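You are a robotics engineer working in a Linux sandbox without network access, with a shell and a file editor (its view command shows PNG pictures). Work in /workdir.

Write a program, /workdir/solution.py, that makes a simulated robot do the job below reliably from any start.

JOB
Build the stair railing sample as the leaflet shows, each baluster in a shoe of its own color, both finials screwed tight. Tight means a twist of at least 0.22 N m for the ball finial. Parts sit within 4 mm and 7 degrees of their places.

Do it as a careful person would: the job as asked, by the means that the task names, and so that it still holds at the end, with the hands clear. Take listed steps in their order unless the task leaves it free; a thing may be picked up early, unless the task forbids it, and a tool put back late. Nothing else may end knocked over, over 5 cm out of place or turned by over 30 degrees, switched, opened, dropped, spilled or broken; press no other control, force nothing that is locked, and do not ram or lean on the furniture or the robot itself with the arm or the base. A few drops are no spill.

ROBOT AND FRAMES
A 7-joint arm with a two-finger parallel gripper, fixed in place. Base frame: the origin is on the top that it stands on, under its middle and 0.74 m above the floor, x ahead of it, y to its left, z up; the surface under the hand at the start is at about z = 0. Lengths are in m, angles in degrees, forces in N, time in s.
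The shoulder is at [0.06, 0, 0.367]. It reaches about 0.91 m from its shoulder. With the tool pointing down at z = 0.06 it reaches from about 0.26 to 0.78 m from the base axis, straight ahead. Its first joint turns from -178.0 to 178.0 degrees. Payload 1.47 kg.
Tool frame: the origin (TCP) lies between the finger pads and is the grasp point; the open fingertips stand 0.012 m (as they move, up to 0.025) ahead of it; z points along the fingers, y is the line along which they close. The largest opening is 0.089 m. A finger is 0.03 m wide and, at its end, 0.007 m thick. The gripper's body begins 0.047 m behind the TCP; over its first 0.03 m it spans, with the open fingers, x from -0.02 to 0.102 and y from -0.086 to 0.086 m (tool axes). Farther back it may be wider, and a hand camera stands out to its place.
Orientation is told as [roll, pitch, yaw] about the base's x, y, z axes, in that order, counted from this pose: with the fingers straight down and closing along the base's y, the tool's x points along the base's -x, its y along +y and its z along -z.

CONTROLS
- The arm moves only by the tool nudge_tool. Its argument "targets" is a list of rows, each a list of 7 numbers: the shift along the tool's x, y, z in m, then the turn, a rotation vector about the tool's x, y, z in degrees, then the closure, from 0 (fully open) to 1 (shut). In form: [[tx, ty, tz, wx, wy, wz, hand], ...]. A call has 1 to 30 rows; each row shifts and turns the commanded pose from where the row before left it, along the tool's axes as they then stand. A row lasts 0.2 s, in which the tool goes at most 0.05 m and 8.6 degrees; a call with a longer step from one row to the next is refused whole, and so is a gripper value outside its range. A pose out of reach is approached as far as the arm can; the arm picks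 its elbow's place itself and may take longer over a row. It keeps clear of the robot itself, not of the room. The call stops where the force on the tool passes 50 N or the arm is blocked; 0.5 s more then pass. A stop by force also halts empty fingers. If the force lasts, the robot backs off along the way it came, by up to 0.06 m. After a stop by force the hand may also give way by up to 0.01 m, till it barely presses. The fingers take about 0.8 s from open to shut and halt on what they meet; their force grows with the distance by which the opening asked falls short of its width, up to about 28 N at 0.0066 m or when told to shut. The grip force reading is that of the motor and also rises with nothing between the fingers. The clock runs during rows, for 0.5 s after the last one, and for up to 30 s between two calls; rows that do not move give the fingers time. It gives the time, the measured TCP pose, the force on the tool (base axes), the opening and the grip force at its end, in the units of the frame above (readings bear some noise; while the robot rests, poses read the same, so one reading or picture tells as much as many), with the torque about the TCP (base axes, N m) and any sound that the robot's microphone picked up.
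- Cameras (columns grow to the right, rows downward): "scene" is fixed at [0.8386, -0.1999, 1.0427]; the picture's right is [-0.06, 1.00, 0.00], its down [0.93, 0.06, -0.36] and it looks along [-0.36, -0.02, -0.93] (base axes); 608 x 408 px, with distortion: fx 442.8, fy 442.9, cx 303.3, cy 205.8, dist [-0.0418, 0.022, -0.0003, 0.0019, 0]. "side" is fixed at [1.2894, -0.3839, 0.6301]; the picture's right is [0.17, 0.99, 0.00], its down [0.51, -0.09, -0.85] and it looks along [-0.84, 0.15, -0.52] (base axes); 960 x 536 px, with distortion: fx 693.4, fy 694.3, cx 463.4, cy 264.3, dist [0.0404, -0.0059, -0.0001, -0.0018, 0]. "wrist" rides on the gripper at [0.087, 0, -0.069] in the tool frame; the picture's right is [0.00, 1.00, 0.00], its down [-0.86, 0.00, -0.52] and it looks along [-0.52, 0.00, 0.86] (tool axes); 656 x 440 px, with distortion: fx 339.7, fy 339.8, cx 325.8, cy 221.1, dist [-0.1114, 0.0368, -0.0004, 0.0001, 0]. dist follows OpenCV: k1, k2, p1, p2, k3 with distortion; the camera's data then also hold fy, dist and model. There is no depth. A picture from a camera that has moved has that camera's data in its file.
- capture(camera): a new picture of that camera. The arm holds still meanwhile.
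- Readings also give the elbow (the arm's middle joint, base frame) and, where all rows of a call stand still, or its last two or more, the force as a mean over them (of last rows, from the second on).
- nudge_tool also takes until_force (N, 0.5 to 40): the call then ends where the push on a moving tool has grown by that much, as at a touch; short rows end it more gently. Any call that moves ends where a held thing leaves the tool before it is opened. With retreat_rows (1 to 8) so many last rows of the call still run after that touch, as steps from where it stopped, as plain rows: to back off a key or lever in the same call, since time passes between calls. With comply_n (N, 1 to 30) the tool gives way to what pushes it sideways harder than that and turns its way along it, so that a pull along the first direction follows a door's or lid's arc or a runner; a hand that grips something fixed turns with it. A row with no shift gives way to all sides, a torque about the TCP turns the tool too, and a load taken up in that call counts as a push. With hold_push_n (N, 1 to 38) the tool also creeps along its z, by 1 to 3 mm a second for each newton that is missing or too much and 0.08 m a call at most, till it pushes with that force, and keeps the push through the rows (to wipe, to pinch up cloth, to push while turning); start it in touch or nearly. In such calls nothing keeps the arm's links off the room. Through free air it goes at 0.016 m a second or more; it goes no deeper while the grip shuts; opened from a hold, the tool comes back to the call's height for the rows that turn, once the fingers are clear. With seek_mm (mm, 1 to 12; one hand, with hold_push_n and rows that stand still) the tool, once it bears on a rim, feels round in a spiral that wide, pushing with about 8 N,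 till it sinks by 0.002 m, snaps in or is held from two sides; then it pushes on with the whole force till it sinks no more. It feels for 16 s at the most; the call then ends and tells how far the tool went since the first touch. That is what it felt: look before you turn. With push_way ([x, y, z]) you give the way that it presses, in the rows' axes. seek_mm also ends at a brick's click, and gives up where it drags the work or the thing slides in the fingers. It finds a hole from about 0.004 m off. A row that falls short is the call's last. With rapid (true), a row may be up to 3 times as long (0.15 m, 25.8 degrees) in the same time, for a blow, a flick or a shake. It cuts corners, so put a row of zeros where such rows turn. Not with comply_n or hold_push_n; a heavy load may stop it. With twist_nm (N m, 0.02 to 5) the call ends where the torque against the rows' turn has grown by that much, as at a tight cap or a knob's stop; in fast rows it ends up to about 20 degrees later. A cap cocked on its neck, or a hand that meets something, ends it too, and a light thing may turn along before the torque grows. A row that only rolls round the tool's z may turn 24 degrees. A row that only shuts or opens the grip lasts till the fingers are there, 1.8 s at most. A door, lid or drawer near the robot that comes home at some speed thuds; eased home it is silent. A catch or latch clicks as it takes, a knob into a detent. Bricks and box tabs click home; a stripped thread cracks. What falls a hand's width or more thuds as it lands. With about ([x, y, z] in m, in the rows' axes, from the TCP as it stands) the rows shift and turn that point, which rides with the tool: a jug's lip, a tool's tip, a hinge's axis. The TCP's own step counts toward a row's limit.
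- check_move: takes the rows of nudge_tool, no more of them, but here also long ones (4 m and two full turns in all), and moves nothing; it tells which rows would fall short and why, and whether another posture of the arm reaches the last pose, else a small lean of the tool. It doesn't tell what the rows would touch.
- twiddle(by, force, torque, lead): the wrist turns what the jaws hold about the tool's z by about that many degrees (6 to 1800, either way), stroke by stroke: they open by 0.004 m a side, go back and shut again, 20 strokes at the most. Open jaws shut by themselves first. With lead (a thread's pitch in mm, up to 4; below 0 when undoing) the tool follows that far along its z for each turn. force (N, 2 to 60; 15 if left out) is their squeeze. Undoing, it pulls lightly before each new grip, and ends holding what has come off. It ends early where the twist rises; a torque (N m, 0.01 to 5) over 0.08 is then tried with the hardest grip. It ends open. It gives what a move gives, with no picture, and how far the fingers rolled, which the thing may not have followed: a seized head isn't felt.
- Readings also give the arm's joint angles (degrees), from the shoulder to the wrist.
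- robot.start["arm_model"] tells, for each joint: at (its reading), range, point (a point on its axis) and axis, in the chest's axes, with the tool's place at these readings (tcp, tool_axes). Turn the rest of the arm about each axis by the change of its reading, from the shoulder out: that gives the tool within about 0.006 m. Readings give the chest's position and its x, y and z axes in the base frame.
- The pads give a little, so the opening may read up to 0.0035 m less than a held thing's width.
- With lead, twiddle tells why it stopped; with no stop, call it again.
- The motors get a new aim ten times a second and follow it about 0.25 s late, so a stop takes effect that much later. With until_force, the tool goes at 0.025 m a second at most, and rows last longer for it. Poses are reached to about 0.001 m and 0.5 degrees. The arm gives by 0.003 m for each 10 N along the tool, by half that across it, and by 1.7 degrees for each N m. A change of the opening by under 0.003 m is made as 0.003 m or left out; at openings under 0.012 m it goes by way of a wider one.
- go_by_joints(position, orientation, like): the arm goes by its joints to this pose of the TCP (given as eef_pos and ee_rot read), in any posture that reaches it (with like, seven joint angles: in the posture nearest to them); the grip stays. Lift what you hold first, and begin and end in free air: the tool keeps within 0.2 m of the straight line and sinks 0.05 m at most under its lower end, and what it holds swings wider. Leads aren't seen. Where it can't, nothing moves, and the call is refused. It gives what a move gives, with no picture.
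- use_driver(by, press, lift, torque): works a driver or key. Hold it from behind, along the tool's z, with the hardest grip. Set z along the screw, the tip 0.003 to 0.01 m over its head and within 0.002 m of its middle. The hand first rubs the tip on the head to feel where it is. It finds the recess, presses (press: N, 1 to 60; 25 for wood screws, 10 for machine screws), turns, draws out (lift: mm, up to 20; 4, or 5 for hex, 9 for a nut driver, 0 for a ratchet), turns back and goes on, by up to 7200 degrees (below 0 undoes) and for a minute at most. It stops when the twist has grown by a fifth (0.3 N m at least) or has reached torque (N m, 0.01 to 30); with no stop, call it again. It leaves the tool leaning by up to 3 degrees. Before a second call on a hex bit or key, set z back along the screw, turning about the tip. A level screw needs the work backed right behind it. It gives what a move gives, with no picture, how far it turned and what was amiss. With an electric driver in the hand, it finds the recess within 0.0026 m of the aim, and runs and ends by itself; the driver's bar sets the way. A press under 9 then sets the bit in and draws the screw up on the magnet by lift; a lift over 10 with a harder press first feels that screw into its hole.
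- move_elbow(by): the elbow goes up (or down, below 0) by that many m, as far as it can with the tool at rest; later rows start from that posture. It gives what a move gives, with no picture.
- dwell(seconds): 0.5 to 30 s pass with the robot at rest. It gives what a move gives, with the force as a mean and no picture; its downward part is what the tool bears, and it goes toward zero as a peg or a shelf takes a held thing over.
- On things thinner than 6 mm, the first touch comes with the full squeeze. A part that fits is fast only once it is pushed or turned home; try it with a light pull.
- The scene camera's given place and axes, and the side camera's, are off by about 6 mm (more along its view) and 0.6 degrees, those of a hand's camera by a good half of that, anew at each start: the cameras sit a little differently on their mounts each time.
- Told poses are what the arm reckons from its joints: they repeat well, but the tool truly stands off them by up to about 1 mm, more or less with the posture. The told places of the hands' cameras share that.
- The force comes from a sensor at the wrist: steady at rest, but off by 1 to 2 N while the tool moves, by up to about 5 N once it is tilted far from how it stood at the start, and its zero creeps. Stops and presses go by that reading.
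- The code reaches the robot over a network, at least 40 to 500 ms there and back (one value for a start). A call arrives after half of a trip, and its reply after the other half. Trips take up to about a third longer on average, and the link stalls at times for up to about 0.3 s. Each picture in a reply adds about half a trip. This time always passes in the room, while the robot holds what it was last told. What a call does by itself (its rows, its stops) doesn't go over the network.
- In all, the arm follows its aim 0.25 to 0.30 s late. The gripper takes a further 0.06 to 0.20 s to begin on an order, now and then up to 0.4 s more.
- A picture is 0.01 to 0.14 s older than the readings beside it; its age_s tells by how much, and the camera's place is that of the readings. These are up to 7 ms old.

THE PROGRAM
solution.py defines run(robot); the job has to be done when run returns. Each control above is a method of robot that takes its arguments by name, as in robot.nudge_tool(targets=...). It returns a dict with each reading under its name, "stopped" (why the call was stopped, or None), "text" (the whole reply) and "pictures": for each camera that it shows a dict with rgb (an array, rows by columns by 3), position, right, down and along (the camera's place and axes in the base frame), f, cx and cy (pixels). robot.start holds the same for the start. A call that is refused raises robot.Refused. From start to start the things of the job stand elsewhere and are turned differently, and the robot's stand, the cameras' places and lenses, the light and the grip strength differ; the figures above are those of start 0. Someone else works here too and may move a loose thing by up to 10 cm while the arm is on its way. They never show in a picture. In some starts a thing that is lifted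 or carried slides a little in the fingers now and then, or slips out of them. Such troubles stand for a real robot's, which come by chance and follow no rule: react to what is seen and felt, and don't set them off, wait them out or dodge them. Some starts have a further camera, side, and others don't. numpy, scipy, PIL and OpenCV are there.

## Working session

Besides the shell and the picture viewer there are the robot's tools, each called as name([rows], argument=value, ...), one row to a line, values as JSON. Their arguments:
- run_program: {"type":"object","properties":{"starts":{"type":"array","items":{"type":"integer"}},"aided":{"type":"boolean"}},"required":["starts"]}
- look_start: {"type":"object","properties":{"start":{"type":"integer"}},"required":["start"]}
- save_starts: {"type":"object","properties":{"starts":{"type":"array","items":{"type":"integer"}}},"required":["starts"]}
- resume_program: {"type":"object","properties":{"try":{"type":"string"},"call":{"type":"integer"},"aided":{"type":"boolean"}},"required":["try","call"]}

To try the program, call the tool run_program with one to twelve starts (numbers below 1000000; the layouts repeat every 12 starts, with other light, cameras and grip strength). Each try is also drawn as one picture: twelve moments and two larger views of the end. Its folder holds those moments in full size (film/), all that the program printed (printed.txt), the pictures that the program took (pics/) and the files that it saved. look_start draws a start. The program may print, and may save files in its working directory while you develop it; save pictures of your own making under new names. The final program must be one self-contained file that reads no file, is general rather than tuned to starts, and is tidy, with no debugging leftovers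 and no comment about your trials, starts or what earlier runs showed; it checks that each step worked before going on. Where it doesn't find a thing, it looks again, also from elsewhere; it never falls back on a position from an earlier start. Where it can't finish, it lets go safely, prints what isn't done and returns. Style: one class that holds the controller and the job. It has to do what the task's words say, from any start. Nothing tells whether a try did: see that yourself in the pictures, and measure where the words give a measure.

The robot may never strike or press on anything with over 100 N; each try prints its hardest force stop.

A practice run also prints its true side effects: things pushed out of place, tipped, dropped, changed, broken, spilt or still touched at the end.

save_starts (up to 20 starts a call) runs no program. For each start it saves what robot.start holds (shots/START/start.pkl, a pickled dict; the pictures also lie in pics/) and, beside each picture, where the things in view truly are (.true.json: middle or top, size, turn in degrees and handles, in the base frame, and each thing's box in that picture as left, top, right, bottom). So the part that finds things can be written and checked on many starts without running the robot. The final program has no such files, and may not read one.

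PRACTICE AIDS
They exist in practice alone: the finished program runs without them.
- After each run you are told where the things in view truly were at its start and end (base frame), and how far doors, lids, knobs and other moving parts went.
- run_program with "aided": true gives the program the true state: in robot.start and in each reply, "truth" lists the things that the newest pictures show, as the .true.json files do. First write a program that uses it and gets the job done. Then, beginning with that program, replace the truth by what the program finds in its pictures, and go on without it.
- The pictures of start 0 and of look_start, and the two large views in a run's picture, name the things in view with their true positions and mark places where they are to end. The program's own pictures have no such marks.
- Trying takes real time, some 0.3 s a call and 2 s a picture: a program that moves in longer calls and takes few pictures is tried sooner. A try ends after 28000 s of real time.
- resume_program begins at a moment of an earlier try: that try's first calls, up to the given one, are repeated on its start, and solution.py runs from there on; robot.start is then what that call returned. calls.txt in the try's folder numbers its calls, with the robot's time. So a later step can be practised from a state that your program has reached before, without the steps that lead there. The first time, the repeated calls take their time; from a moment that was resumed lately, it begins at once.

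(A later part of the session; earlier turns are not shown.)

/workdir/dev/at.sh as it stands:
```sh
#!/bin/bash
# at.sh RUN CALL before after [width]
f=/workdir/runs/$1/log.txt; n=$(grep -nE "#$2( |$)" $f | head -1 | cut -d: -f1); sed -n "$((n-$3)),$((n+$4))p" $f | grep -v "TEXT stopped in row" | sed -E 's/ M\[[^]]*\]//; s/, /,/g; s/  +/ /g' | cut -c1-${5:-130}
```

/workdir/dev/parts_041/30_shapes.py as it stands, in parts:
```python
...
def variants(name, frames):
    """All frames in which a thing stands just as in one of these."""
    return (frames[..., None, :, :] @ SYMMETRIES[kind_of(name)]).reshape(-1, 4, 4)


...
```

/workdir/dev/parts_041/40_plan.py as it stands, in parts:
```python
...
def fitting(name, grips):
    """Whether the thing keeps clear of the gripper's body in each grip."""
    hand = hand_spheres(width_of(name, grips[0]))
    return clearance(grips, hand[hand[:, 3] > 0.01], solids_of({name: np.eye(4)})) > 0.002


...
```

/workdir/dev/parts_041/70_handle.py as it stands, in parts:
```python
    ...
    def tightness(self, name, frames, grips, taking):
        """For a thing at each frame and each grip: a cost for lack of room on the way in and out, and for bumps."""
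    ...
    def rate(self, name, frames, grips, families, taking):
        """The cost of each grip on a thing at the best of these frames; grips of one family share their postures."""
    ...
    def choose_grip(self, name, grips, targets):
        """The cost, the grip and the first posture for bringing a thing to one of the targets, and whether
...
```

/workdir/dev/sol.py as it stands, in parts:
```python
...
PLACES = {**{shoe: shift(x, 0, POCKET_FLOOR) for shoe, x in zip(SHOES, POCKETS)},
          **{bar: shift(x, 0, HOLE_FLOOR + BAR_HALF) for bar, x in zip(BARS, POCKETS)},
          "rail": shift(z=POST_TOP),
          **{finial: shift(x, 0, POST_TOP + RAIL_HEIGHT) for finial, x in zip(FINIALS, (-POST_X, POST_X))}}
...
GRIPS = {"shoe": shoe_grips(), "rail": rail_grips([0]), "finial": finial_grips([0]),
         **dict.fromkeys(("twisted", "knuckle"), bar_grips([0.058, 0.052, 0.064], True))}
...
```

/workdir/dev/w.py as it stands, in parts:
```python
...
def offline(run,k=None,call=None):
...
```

```bash
cd /workdir/dev; for c in 98 133 719 785; do echo "=== $c"; bash at.sh 043_start92 $c 19 2 150; done
```

```text
=== 98
 pic 16
* seen tread 1.75 0.31 [ 0.7 -1. 0. 0. 0. -2.3]
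* sits black shoe 1.44 0.99 [ 0.1 -0.4 -0.1 -3. 1.5 -3.8]
INSTALL gold shoe call 86 cpu 69
* grip gold shoe 8.76 0.00
 #87 nud t154 p[0.5067,0.1657,0.1353] r[-0.1,-8.0,6.2] F[0.0,-0.1,-0.5] op0.0459 
 #88 go_ t156 p[0.2935,0.3258,0.1068] r[0.0,-0.2,-22.8] F[0.2,-0.1,-0.3] op0.0459 
 #89 nud t157 p[0.2935,0.3258,0.1067] r[0.0,-0.1,-22.8] F[0.2,0.0,-0.4] op0.0459 
 #90 nud t158 p[0.2936,0.3256,0.0915] r[0.0,0.0,-22.8] F[0.2,0.0,-0.4] op0.0459 
 pic 17
* seen gold shoe 1.87 0.99 [ 1.2 0.6 0. 0. 0. -0.5]
 #92 nud t160 p[0.2926,0.3256,0.0579] r[0.0,0.0,-22.8] F[0.2,-0.1,-0.6] op0.0459 
 #93 nud t161 p[0.2923,0.3254,0.0567] r[0.0,0.0,-22.8] F[0.0,0.0,-0.4] op0.0459 
 #94 nud t162 p[0.292,0.3257,0.0314] r[-0.1,0.0,-22.8] F[0.0,-0.2,-0.5] op0.0459 {'until_force': 6} 
 #95 nud t163 p[0.2921,0.3254,0.0316] r[-0.1,0.0,-22.8] F[-0.1,-0.2,-0.6] op0.0459 
 #96 nud t164 p[0.292,0.3254,0.0316] r[-0.1,0.0,-22.8] F[0.0,-0.3,-0.2] op0.0299 
 pic 18
 TRUEHOLD gold shoe [-0.7 0.1 0. ] tilt 0 est 0 yaw 67.00 est 157
* gripped [-0.3 0.3 -0.3 -1.7 0. 0.9] [-0.2 -0.1 0.3 -0.9 1. 0.6]
 #98 nud t167 p[0.2917,0.3251,0.0808] r[0.0,-0.1,-22.8] F[-0.2,-0.1,-0.8] op0.0000 stopped in row 6: the held thing left the tool; the commanded pose 
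TROUBLE the arm was stopped while lifting the gold shoe #98
=== 133
 pic 24
* close gold shoe 1.59 [292.9 324.8 0. ]
INSTALL gold shoe call 120 cpu 132
* grip gold shoe 9.04 0.00
 #121 nud t250 p[0.2248,0.3764,0.1255] r[-7.9,-18.5,-23.5] F[-0.3,-0.1,-0.7] op0.0459 
 #122 go_ t251 p[0.2933,0.3245,0.1072] r[-0.3,-0.1,-110.6] F[0.1,0.1,-0.7] op0.0459 
 #123 nud t252 p[0.2932,0.3246,0.1072] r[0.2,0.0,-110.6] F[0.0,0.1,-0.5] op0.0459 
 #124 nud t253 p[0.2922,0.3252,0.0918] r[-0.3,-0.1,-110.7] F[0.1,0.0,-0.8] op0.0459 
 pic 25
* seen gold shoe 2.03 0.99 [ 0. -0.1 -0. 0. 0. 1.7]
 #126 nud t255 p[0.2934,0.3247,0.0568] r[0.2,0.0,-110.2] F[-0.1,0.1,-0.5] op0.0459 
 #127 nud t256 p[0.2922,0.3248,0.057] r[0.2,0.0,-110.2] F[-0.1,-0.1,-0.4] op0.0459 
 #128 nud t257 p[0.2934,0.3246,0.057] r[-0.3,-0.1,-110.7] F[-0.2,0.2,-0.6] op0.0459 
 #129 nud t259 p[0.2925,0.3251,0.0313] r[0.1,0.4,-110.2] F[0.0,0.1,-0.7] op0.0459 {'until_force': 6} 
 #130 nud t260 p[0.2925,0.325,0.0314] r[0.1,0.4,-110.2] F[0.2,0.2,-0.5] op0.0459 
 #131 nud t261 p[0.2925,0.3251,0.0314] r[0.1,0.4,-110.2] F[0.2,0.2,-0.4] op0.0299 
 pic 26
 TRUEHOLD gold shoe [0.2 0.5 0. ] tilt 0 est 0 yaw 70.00 est 160
* gripped [-0.1 0.4 -0.5 1.7 -7. 4.3] [-0.8 -0.1 0.5 -0.2 -7. 0.3]
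 #133 nud t263 p[0.2922,0.3248,0.0782] r[0.1,0.5,-110.2] F[0.2,0.2,-0.7] op0.0000 stopped in row 6: the held thing left the tool; the commanded pose i
TROUBLE the arm was stopped while lifting the gold shoe #133
=== 719
 #704 nud t990 p[0.143,0.3081,0.0295] r[-0.1,0.1,-179.8] F[0.7,-1.1,5.0] op0.0299 {'until_force': 8} 
 #705 nud t992 p[0.143,0.3082,0.0295] r[-0.1,0.2,-179.9] F[0.4,0.0,-0.5] op0.0381 
 #706 nud t994 p[0.1433,0.3068,0.1025] r[-0.1,0.3,-179.9] F[0.2,0.2,-0.4] op0.0381 
* grip copper shoe 7.21 0.00
 #707 nud t997 p[0.1434,0.3069,0.1023] r[-0.1,0.2,-179.9] F[0.2,0.2,-0.4] op0.0459 
 #708 go_ t998 p[0.1432,0.307,0.1049] r[-0.1,0.3,-179.9] F[0.2,0.1,-0.5] op0.0459 
 #709 nud t999 p[0.1433,0.307,0.1049] r[-0.1,0.3,-179.9] F[0.2,0.1,-0.6] op0.0459 
 #710 nud t1000 p[0.1433,0.3075,0.09] r[0.3,-0.3,-179.9] F[0.2,0.2,-0.4] op0.0459 
 pic 133
* seen copper shoe 1.77 0.99 [ 0.1 -1.3 0. 0. 0. 5. ]
 #712 nud t1002 p[0.1428,0.3085,0.0547] r[-0.2,-0.3,-179.9] F[0.2,0.2,-0.1] op0.0459 
 #713 nud t1003 p[0.1438,0.3083,0.055] r[-0.1,0.3,-179.9] F[0.1,0.0,-0.6] op0.0459 
 #714 nud t1004 p[0.1431,0.3096,0.055] r[-0.1,0.3,-179.9] F[0.3,0.0,-0.5] op0.0459 
 #715 nud t1006 p[0.1435,0.308,0.0293] r[-0.2,-0.2,-179.4] F[0.6,0.1,0.0] op0.0459 {'until_force': 6} 
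 #716 nud t1007 p[0.1434,0.3077,0.0294] r[-0.1,-0.2,-179.3] F[0.3,0.2,-0.4] op0.0459 
 #717 nud t1008 p[0.1437,0.3079,0.0294] r[0.3,-0.3,-179.4] F[0.2,0.0,-0.1] op0.0299 
 pic 134
 TRUEHOLD copper shoe [ 1.7 -0.2 -0. ] tilt 0 est 0 yaw -179.00 est -179
* gripped [-0.4 -0.7 -0.5 5.3 5.2 5.5] [ 0.3 0. -0.4 1.6 -8.9 -0.9]
 #719 nud t1010 p[0.1434,0.3073,0.0756] r[0.2,-0.2,-179.4] F[0.0,-0.1,-0.8] op0.0000 stopped in row 6: the held thing left the tool; the commanded pos
TROUBLE the arm was stopped while lifting the copper shoe #719
=== 785
 #771 nud t1104 p[0.1435,0.3075,0.0298] r[0.0,0.0,179.9] F[0.3,0.3,-0.2] op0.0381 
 #772 nud t1106 p[0.1436,0.3073,0.1049] r[0.0,0.0,179.9] F[0.4,0.3,-0.1] op0.0381 
* grip copper shoe 7.20 0.00
 #773 nud t1109 p[0.1435,0.3074,0.1047] r[0.0,0.0,179.9] F[0.3,0.1,-0.1] op0.0459 
 #774 go_ t1110 p[0.1437,0.3072,0.1046] r[0.1,0.1,180.0] F[0.6,0.2,-0.3] op0.0459 
 #775 nud t1111 p[0.1435,0.3073,0.1047] r[0.0,0.0,179.9] F[0.5,0.1,-0.2] op0.0459 
 #776 nud t1112 p[0.1434,0.3068,0.09] r[0.0,0.0,179.9] F[0.4,0.1,0.1] op0.0459 
 pic 147
* seen copper shoe 1.73 0.99 [ 0.8 -0.5 0. 0. 0. 1. ]
 #778 nud t1114 p[0.1423,0.3077,0.0547] r[0.2,0.0,-179.6] F[0.3,0.1,0.0] op0.0459 
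 #779 nud t1115 p[0.1421,0.3079,0.055] r[-0.4,0.1,179.9] F[0.4,0.0,-0.1] op0.0459 
 #780 nud t1116 p[0.1429,0.3085,0.055] r[0.1,0.0,179.9] F[0.4,0.0,-0.1] op0.0459 
 #781 nud t1118 p[0.1426,0.3075,0.0298] r[0.1,0.0,-179.5] F[0.5,0.1,-0.2] op0.0459 {'until_force': 6} 
 #782 nud t1119 p[0.1425,0.3076,0.0293] r[0.1,0.0,-179.5] F[0.3,0.1,-0.1] op0.0459 
 #783 nud t1120 p[0.1425,0.3075,0.0293] r[0.1,-0.1,-179.5] F[0.3,0.0,0.1] op0.0299 
 pic 148
 TRUEHOLD copper shoe [ 1.4 0.5 -0. ] tilt 0 est 0 yaw -180.00 est -179
* gripped [ 0.1 -0.3 -0.6 1.8 1.7 7.7] [ 0. -0. -0.4 -0.4 -2.9 0.5]
 #785 nud t1123 p[0.1423,0.3074,0.1048] r[0.1,0.0,-179.5] F[0.3,0.1,-0.4] op0.0000 stopped in row 9: the held thing left the tool; the commanded pose 
TROUBLE the arm was stopped while lifting the copper shoe #785
```

```bash
cd /workdir/dev; f=../runs/043_start92/log.txt; a=$(grep -n "INSTALL copper shoe" $f | head -1 | cut -d: -f1); b=$(grep -n "INSTALL black bar" $f | head -1 | cut -d: -f1); sed -n "${a},${b}p" $f | grep -E "INSTALL|TROUBLE|\* grip |rough|REFUSED|until_force': 8|TEXT" | sed -E 's/ M\[[^]]*\]//; s/, /,/g; s/  +/ /g' | cut -c1-200 | head -90
```

```text
INSTALL copper shoe call 249 cpu 143
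* grip copper shoe 8.72 -8.00
 #275 nud t442 p[0.2032,0.3172,0.0315] r[-0.1,-8.0,-90.1] F[-0.1,-0.4,-0.1] op0.0299 {'until_force': 8} stopped in row 7: the force on the tool changed by as much as was asked; the commanded pose now 
 TEXT stopped in row 7: the force on the tool changed by as much as was asked; the commanded pose now lies on the row's line,as far along as the tool got
* grip copper shoe 7.49 0.00
 #312 nud t488 p[0.2032,0.3142,0.0299] r[0.1,-0.3,-89.9] F[-0.1,0.0,-0.3] op0.0299 {'until_force': 8} stopped in row 7: the force on the tool changed by as much as was asked; the commanded pose now li
 TEXT stopped in row 7: the force on the tool changed by as much as was asked; the commanded pose now lies on the row's line,as far along as the tool got
* grip copper shoe 7.22 0.00
TROUBLE the arm fell short #340
 #368 nud t557 p[0.2033,0.3135,0.0256] r[0.2,0.1,-179.9] F[-0.1,-0.4,0.1] op0.0299 {'until_force': 8} stopped in row 6: the force on the tool changed by as much as was asked; the commanded pose now li
 TEXT stopped in row 6: the force on the tool changed by as much as was asked; the commanded pose now lies on the row's line,as far along as the tool got
INSTALL copper shoe call 370 cpu 154
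* grip copper shoe 7.22 0.00
 #400 nud t597 p[0.2028,0.3144,0.0299] r[0.0,-0.3,-179.9] F[-0.2,0.1,-0.1] op0.0299 {'until_force': 8} stopped in row 7: the force on the tool changed by as much as was asked; the commanded pose now l
 TEXT stopped in row 7: the force on the tool changed by as much as was asked; the commanded pose now lies on the row's line,as far along as the tool got
* grip copper shoe 7.22 0.00
 #429 nud t634 p[0.2029,0.3143,0.0297] r[-0.2,-0.4,-180.0] F[-0.3,-0.2,0.0] op0.0299 {'until_force': 8} stopped in row 7: the force on the tool changed by as much as was asked; the commanded pose now 
 TEXT stopped in row 7: the force on the tool changed by as much as was asked; the commanded pose now lies on the row's line,as far along as the tool got
* grip copper shoe 7.22 0.00
 #466 nud t680 p[0.2029,0.3143,0.0297] r[0.1,0.0,179.9] F[0.0,-0.5,-0.3] op0.0299 {'until_force': 8} stopped in row 7: the force on the tool changed by as much as was asked; the commanded pose now lie
 TEXT stopped in row 7: the force on the tool changed by as much as was asked; the commanded pose now lies on the row's line,as far along as the tool got
* grip copper shoe 7.22 0.00
 #501 nud t724 p[0.2031,0.3143,0.0303] r[0.0,0.2,-179.9] F[-0.3,-0.4,-0.2] op0.0299 {'until_force': 8} stopped in row 7: the force on the tool changed by as much as was asked; the commanded pose now l
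 TEXT stopped in row 7: the force on the tool changed by as much as was asked; the commanded pose now lies on the row's line,as far along as the tool got
* grip copper shoe 7.22 0.00
 #535 nud t766 p[0.1423,0.3076,0.0297] r[0.2,0.3,179.9] F[0.5,-0.2,-0.5] op0.0299 {'until_force': 8} stopped in row 6: the force on the tool changed by as much as was asked; the commanded pose now lie
 TEXT stopped in row 6: the force on the tool changed by as much as was asked; the commanded pose now lies on the row's line,as far along as the tool got
* grip copper shoe 7.22 0.00
 #564 nud t802 p[0.1429,0.3077,0.0292] r[0.1,-0.1,-179.9] F[0.0,-0.6,-0.3] op0.0299 {'until_force': 8} stopped in row 7: the force on the tool changed by as much as was asked; the commanded pose now l
 TEXT stopped in row 7: the force on the tool changed by as much as was asked; the commanded pose now lies on the row's line,as far along as the tool got
TROUBLE there is no grip on the copper shoe #566
INSTALL copper shoe call 606 cpu 196
* grip copper shoe 7.47 0.00
 #639 nud t912 p[0.1437,0.3077,0.0302] r[0.1,0.0,-179.8] F[0.4,-0.1,0.1] op0.0299 {'until_force': 8} stopped in row 7: the force on the tool changed by as much as was asked; the commanded pose now lie
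 TEXT stopped in row 7: the force on the tool changed by as much as was asked; the commanded pose now lies on the row's line,as far along as the tool got
* grip copper shoe 7.21 0.00
 #672 nud t951 p[0.1427,0.3078,0.0295] r[-0.1,-0.5,179.9] F[0.4,0.4,-0.1] op0.0299 {'until_force': 8} stopped in row 6: the force on the tool changed by as much as was asked; the commanded pose now li
 TEXT stopped in row 6: the force on the tool changed by as much as was asked; the commanded pose now lies on the row's line,as far along as the tool got
* grip copper shoe 7.22 0.00
 #704 nud t990 p[0.143,0.3081,0.0295] r[-0.1,0.1,-179.8] F[0.7,-1.1,5.0] op0.0299 {'until_force': 8} 
* grip copper shoe 7.21 0.00
 TEXT stopped in row 6: the held thing left the tool; the commanded pose is now the measured one
TROUBLE the arm was stopped while lifting the copper shoe #719
INSTALL copper shoe call 742 cpu 238
* grip copper shoe 7.42 0.00
 #770 nud t1102 p[0.1435,0.3075,0.0298] r[0.0,0.0,179.9] F[0.4,0.3,0.4] op0.0299 {'until_force': 8} stopped in row 6: the force on the tool changed by as much as was asked; the commanded pose now lies
 TEXT stopped in row 6: the force on the tool changed by as much as was asked; the commanded pose now lies on the row's line,as far along as the tool got
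* grip copper shoe 7.20 0.00
 TEXT stopped in row 9: the held thing left the tool; the commanded pose is now the measured one
TROUBLE the arm was stopped while lifting the copper shoe #785
INSTALL copper shoe call 819 cpu 296
* rough copper shoe 30.16 [ 0. -0. -1000.]
 TEXT stopped in row 9: the held thing left the tool; the commanded pose is now the measured one
TROUBLE the arm was stopped while drawing the copper shoe out #831
INSTALL copper shoe call 854 cpu 333
* grip copper shoe 9.53 -16.00
 TEXT stopped in row 4: the force on the tool changed by as much as was asked; the commanded pose now lies on the row's line,as far along as the tool got
INSTALL black bar call 891 cpu 335
```

```bash
cd /workdir/dev; export OMP_NUM_THREADS=1; cat > n1.py <<'E'
from w import *
import sys
for call in (249,370,854):
    b,L=offline('043_start92',call=call)
    name='copper shoe';(grips,costs,fam),place=GRIPS['shoe'],b.things['tread']@PLACES[name]
    print(call,'tread',b.things['tread'][:3,3],b.things['tread'][:3,2],'shoe',b.things[name][:3,3],len(b.balks),len(b.bumps))
    t=b.tightness(name,variants(name,place),grips,False)
    print(' finite tight',np.isfinite(t).sum(1), 'fitting',fitting(name,grips).sum(),len(grips))
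    put=b.rate(name,variants(name,place),grips,fam,False);take=b.rate(name,variants(name,b.things[name]),grips,fam,True)
    print(' put',np.isfinite(put).sum(),'take',np.isfinite(take).sum(),'both',np.isfinite(put+take).sum(),np.sort(costs+put+take)[:8])
    print(b.choose_grip(name,GRIPS['shoe'],place)[::3])
    print({k:v[:3,3].round(3).tolist() for k,v in b.things.items()})
E
python3 n1.py
```

```text
249 tread [0.446 0.16  0.   ] [0. 0. 1.] shoe [0.103 0.282 0.   ] 0 0
 finite tight [0 0 0 0] fitting 2374 2374
 put 0 take 108 both 0 [inf inf inf inf inf inf inf inf]
(inf, False)
{'stand': [0.0, 0.0, 0.0], 'table': [0.449, 0.089, 0.0], 'leaflet': [0.767, -0.11, 0.0], 'tread': [0.446, 0.16, 0.0], 'gold bar': [0.786, 0.227, 0.018], 'copper bar': [0.682, 0.234, 0.018], 'rest': [0.758, 0.228, 0.0], 'black bar': [0.733, 0.23, 0.018], 'silver bar': [0.838, 0.223, 0.018], 'copper shoe': [0.103, 0.282, 0.0], 'first finial': [0.374, -0.017, 0.017], 'second finial': [0.156, 0.16, 0.017], 'black shoe': [0.529, 0.17, 0.027], 'rail': [0.441, 0.216, 0.031], 'gold shoe': [0.473, 0.164, 0.027], 'silver shoe': [0.418, 0.157, 0.027]}
370 tread [0.446 0.16  0.   ] [0. 0. 1.] shoe [0.203 0.314 0.   ] 1 0
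 finite tight [0 0 0 0] fitting 2374 2374
 put 0 take 112 both 0 [inf inf inf inf inf inf inf inf]
(inf, False)
{'stand': [0.0, 0.0, 0.0], 'table': [0.449, 0.089, 0.0], 'leaflet': [0.767, -0.11, 0.0], 'tread': [0.446, 0.16, 0.0], 'gold bar': [0.786, 0.227, 0.018], 'copper bar': [0.682, 0.234, 0.018], 'rest': [0.758, 0.228, 0.0], 'black bar': [0.733, 0.23, 0.018], 'silver bar': [0.838, 0.223, 0.018], 'first finial': [0.374, -0.017, 0.017], 'second finial': [0.156, 0.16, 0.017], 'black shoe': [0.529, 0.17, 0.027], 'rail': [0.441, 0.216, 0.031], 'gold shoe': [0.473, 0.164, 0.027], 'silver shoe': [0.418, 0.157, 0.027], 'copper shoe': [0.203, 0.314, 0.0]}
854 tread [0.446 0.16  0.   ] [0. 0. 1.] shoe [0.114 0.311 0.   ] 1 0
 finite tight [5 0 0 0] fitting 2374 2374
 put 5 take 112 both 5 [ 9.533  9.989 10.191 10.362 10.766    inf    inf    inf]
grip copper shoe 9.533 -16.0
(np.float64(9.53326442379015), True)
{'stand': [0.0, 0.0, 0.0], 'table': [0.449, 0.089, 0.0], 'leaflet': [0.767, -0.11, 0.0], 'tread': [0.446, 0.16, 0.0], 'gold bar': [0.786, 0.227, 0.018], 'copper bar': [0.682, 0.234, 0.018], 'rest': [0.758, 0.228, 0.0], 'black bar': [0.733, 0.23, 0.018], 'silver bar': [0.838, 0.223, 0.018], 'first finial': [0.374, -0.017, 0.017], 'black shoe': [0.529, 0.17, 0.027], 'gold shoe': [0.473, 0.164, 0.027], 'silver shoe': [0.418, 0.157, 0.027], 'second finial': [0.155, 0.16, 0.017], 'rail': [0.515, 0.35, 0.0], 'copper shoe': [0.114, 0.311, 0.0]}
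```

```bash
cd /workdir/dev; cat parts/65_find.py
```

```text
    # ------------------------------------------------------------ finding

    def spots(self, step, margin, *names):
        """Places on the table, this far from its edges, where nothing else is known to be."""
        cells = grid(*[np.arange(margin - half, half - margin, step) for half in TABLE_HALF])
        spots = carry(self.things["table"], np.c_[cells, np.zeros(len(cells))]) * [1, 1, 0]
        for box in zip(*solids_of(self.others("table", "rest", *names))):
            spots = spots[box_distance(spots + 0.012 * EZ, *box) > 0.006]
        return spots

    def search_anew(self, centre, spread):
        """Drops the pictures taken so far, and expects what is sought within about this spread of a place."""
        cells = self.spots(0.03, 0.03, "tread", *self.placed) + 0.015 * EZ
        if "tread" in self.things:
            cells[(np.abs(carry(inv(self.things["tread"]), cells)) < SOLIDS["tread"][0, 3:6] + EZ).all(1), 2] = 0.04
        self.views, self.cells = [], cells[norm(cells[:, :2] - SHOULDER[:2], axis=1) < 0.92]
        self.unseen = 1 / (1 + (norm(self.cells[:, :2] - centre[:2], axis=1) / spread) ** 4)

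    def scan(self):
        """Adds a picture of the part of the table that has been seen the least."""
        self.views.append(self.look(self.cells, self.unseen, 0.38))
        self.unseen[self.in_sight(self.view.camera[None], self.cells, self.screens())[0]] *= 0.03

    def guess(self, name, views, spots, fallen):
        """The likeness and pose of a thing at the best of these spots; one that has fallen may lie in any way."""
        kind, solids, found = kind_of(name), self.screens(name), (0, None)
        if name in BARS and "rest" in self.things:
            across = carry(self.things["rest"], grid(np.arange(-0.09, 0.091, 0.006), [-0.008, 0, 0.008], [0]))
            across = across[norm(across[:, None] - spots[::5], axis=2).min(1, initial=1) < 0.02]
            lying = turn(2, heading(self.things["rest"])) @ RESTING[kind][0][0]
            found = detect(views, name, across, solids, [(lying, 20, 0)])
        if found[0] < SURE:
            facing = turn(2, heading(self.things["table"]))
            restings = [(facing @ frame, span, doubt) for frame, span, doubt in RESTING[kind]]
            for level in (spots[spots[:, 2] < 0.01], spots[spots[:, 2] > 0.01]):
                found = best_of([found, detect(views, name, level, solids, restings if fallen else restings[:1])])
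        return found

    def find_on_place(self, name):
        """Looks whether a part that got lost has come down on or in its own place."""
        kind, place = kind_of(name), self.things["tread"] @ PLACES[name]
        frames, views = shift(z=np.arange(0, SEATS[kind][0], 0.0015)) @ place, []
        self.things[name] = frames[-1]
        for _ in range(2):
            views.append(self.look_at(name, place, views))
        del self.things[name]
        solids, shapes = self.screens(name), [thinned(SHAPES[kind], 100)] * 2
        frame = frames[np.argmax(agreement(views, name, frames, shapes, solids)[0])]
        fitted = fit(views, name, frame, middle_of(name, frame), CLOSE_BY, solids)[0]
        self.views += views
        self.trace("on place", name, match(views, name, fitted, solids), untwist(inv(place) @ fitted))
        if likeness(*match(views, name, fitted, solids)) > SEEN and np.less(gap(frame, fitted), [0.005, 7]).all():
            self.things[name] = frame

    def look_closely(self, name, frame, spots, fallen):
        """The likeness and pose of a thing at about this frame, from close by. One that fell may lean on another."""
        for _ in range(1 + fallen):
            self.views.append(self.look_at(name, frame, self.views[-1:]))
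        found = [self.guess(name, self.views[-1 - fallen:], spots, True)]
        if fallen and name in PLACES and found[0][0] < 1:
            found.append(detect_leaning(self.views[-3:], name, frame, self.screens(name)))
        return best_of(found)

    def find(self, name, fallen=False):
        """Seeks a thing in the pictures so far, and looks again from nearer or elsewhere till it is sure."""
        step, hunch = SEARCH[kind_of(name)][0], (0, None)
        spots = self.spots(step, 0.02, name)
        if fallen and name in PLACES:
            top = grid(np.arange(-0.12, 0.121, step), np.arange(-0.05, 0.051, step), [TREAD_TOP])
            spots = np.vstack([spots, carry(self.things["tread"], top)])
        for attempt in range(10):
            if attempt or not self.views:
                self.scan()
            score, frame = self.guess(name, self.views[-12:], spots, fallen or attempt > 1)
            self.trace("guess", name, score, frame if frame is None else frame[:3, 3])
            if score > LIKELY * (0.7 ** attempt if fallen else 1) and (score < SURE or fallen):
                near = norm(spots[:, :2] - frame[:2, 3], axis=1) < 4 * step
                score, frame = self.look_closely(name, frame, spots[near], fallen)
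                self.trace("close", name, score, frame if frame is None else frame[:3, 3])
                spots, hunch = spots[~near] if score < LIKELY else spots, best_of([hunch, (score, frame)])
            if score > max(SEEN, 1 - 0.06 * attempt):
                return self.set_frame(name, frame)
            if attempt == 4 and fallen and name in PLACES and hunch[0] > 0.7 * LIKELY and not self.held:
                self.things[name] = hunch[1]
                if self.free_up(name):
                    return None
                del self.things[name]
        raise RuntimeError(f"the {name} is not to be found")

    def lose(self, name, place):
        """Forgets a thing that is no longer where it was; the search for it will begin around a place."""
        self.things.pop(name, None)
        self.search_anew(place, 0.12)

    def parts_near(self, spheres, distance):
        """The loose parts that lie within a distance of these spheres."""
        return [part for part, frame in self.others(*self.placed).items()
                if part in PLACES and clearance(np.eye(4), spheres, solids_of({part: frame}), distance) < distance]

    def lose_around(self, name, place):
        """Forgets a thing, and the loose parts near a place too, since they may have been knocked."""
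        for part in self.parts_near(np.array([[*place[:2], 0, 0]]), 0.11):
            del self.things[part]
        self.lose(name, place)

    def correct_mount(self, tread, change):
        self.things["tread"], self.mount, self.eye = tread, self.mount @ change, self.eye @ change
        for view in self.views:
            view.camera = view.camera @ change

    def calibrate(self):
        """Learns from views of the tread how the hand camera sits on its mount, and its color cast."""
        tread, views, solids = self.things["tread"], [], self.screens("tread")
        points = carry(tread, grid(np.linspace(-0.11, 0.11, 8), [-0.05, 0, 0.05], [TREAD_TOP + 0.002]))
        for _ in range(4):
            views.append(self.look(points, np.ones(len(points)), 0.24, unlike=views))
        self.views += views
        tread, change = detect_mount(views, tread, solids)
        self.correct_mount(tread, change)
        self.correct_mount(*fit(self.views, "tread", tread, tread, ON_TOP, solids, ON_MOUNT, (7, 5, 3, 2, 1.5, 1.5)))
        self.trace("calibrated", untwist(self.mount), match(views, "tread", self.things["tread"], solids)[0])
        if match(views, "tread", self.things["tread"], solids)[0] < SURE:
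            raise RuntimeError("the views of the tread do not agree")
        self.mount_doubt, self.cast = 0.002, np.median([view.cast for view in self.views], 0)
        for view in self.views:
            view.tint[..., :2] += view.cast - self.cast
            view.colors = {}

    def survey(self):
        """Finds the table and all that is on it. Till the tread's posts are known, the hand stays above them."""
        scene = self.room_view(self.robot.start["pictures"]["scene"])
        table = find_table([scene]) @ shift(y=-3 * WALL_MARGIN)
        self.things["table"] = shift(z=STUD_TOP) @ table
        self.search_anew(table[:3, 3], 2.0)
        self.views = [scene]
        self.find("leaflet")
        self.views = [self.view]
        for _ in range(3):
            self.scan()
        self.find("tread")
        self.things["table"] = table
        self.calibrate()
        for _ in range(2):
            self.scan()
        table = find_table(self.views + [scene])
        table = fit(self.views, "table", table, table, [0.02, 0.02, 0, 0, 0, 0.03], self.screens(),
                    reaches=(20, 12, 7, 4, 2, 2))[0]
        self.things["table"], self.tread_start = table @ shift(y=-WALL_MARGIN), self.things["tread"]
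        self.find_missing()

    def find_missing(self, fallen=False):
        """Finds the things whose places are not known, the plainest ones first."""
        for name in ["tread", "rail", "gold bar", "copper bar", "rest", "black bar", "silver bar", *SHOES, *FINIALS]:
            if name not in self.things and name != self.held:
                self.find(name, fallen)
```

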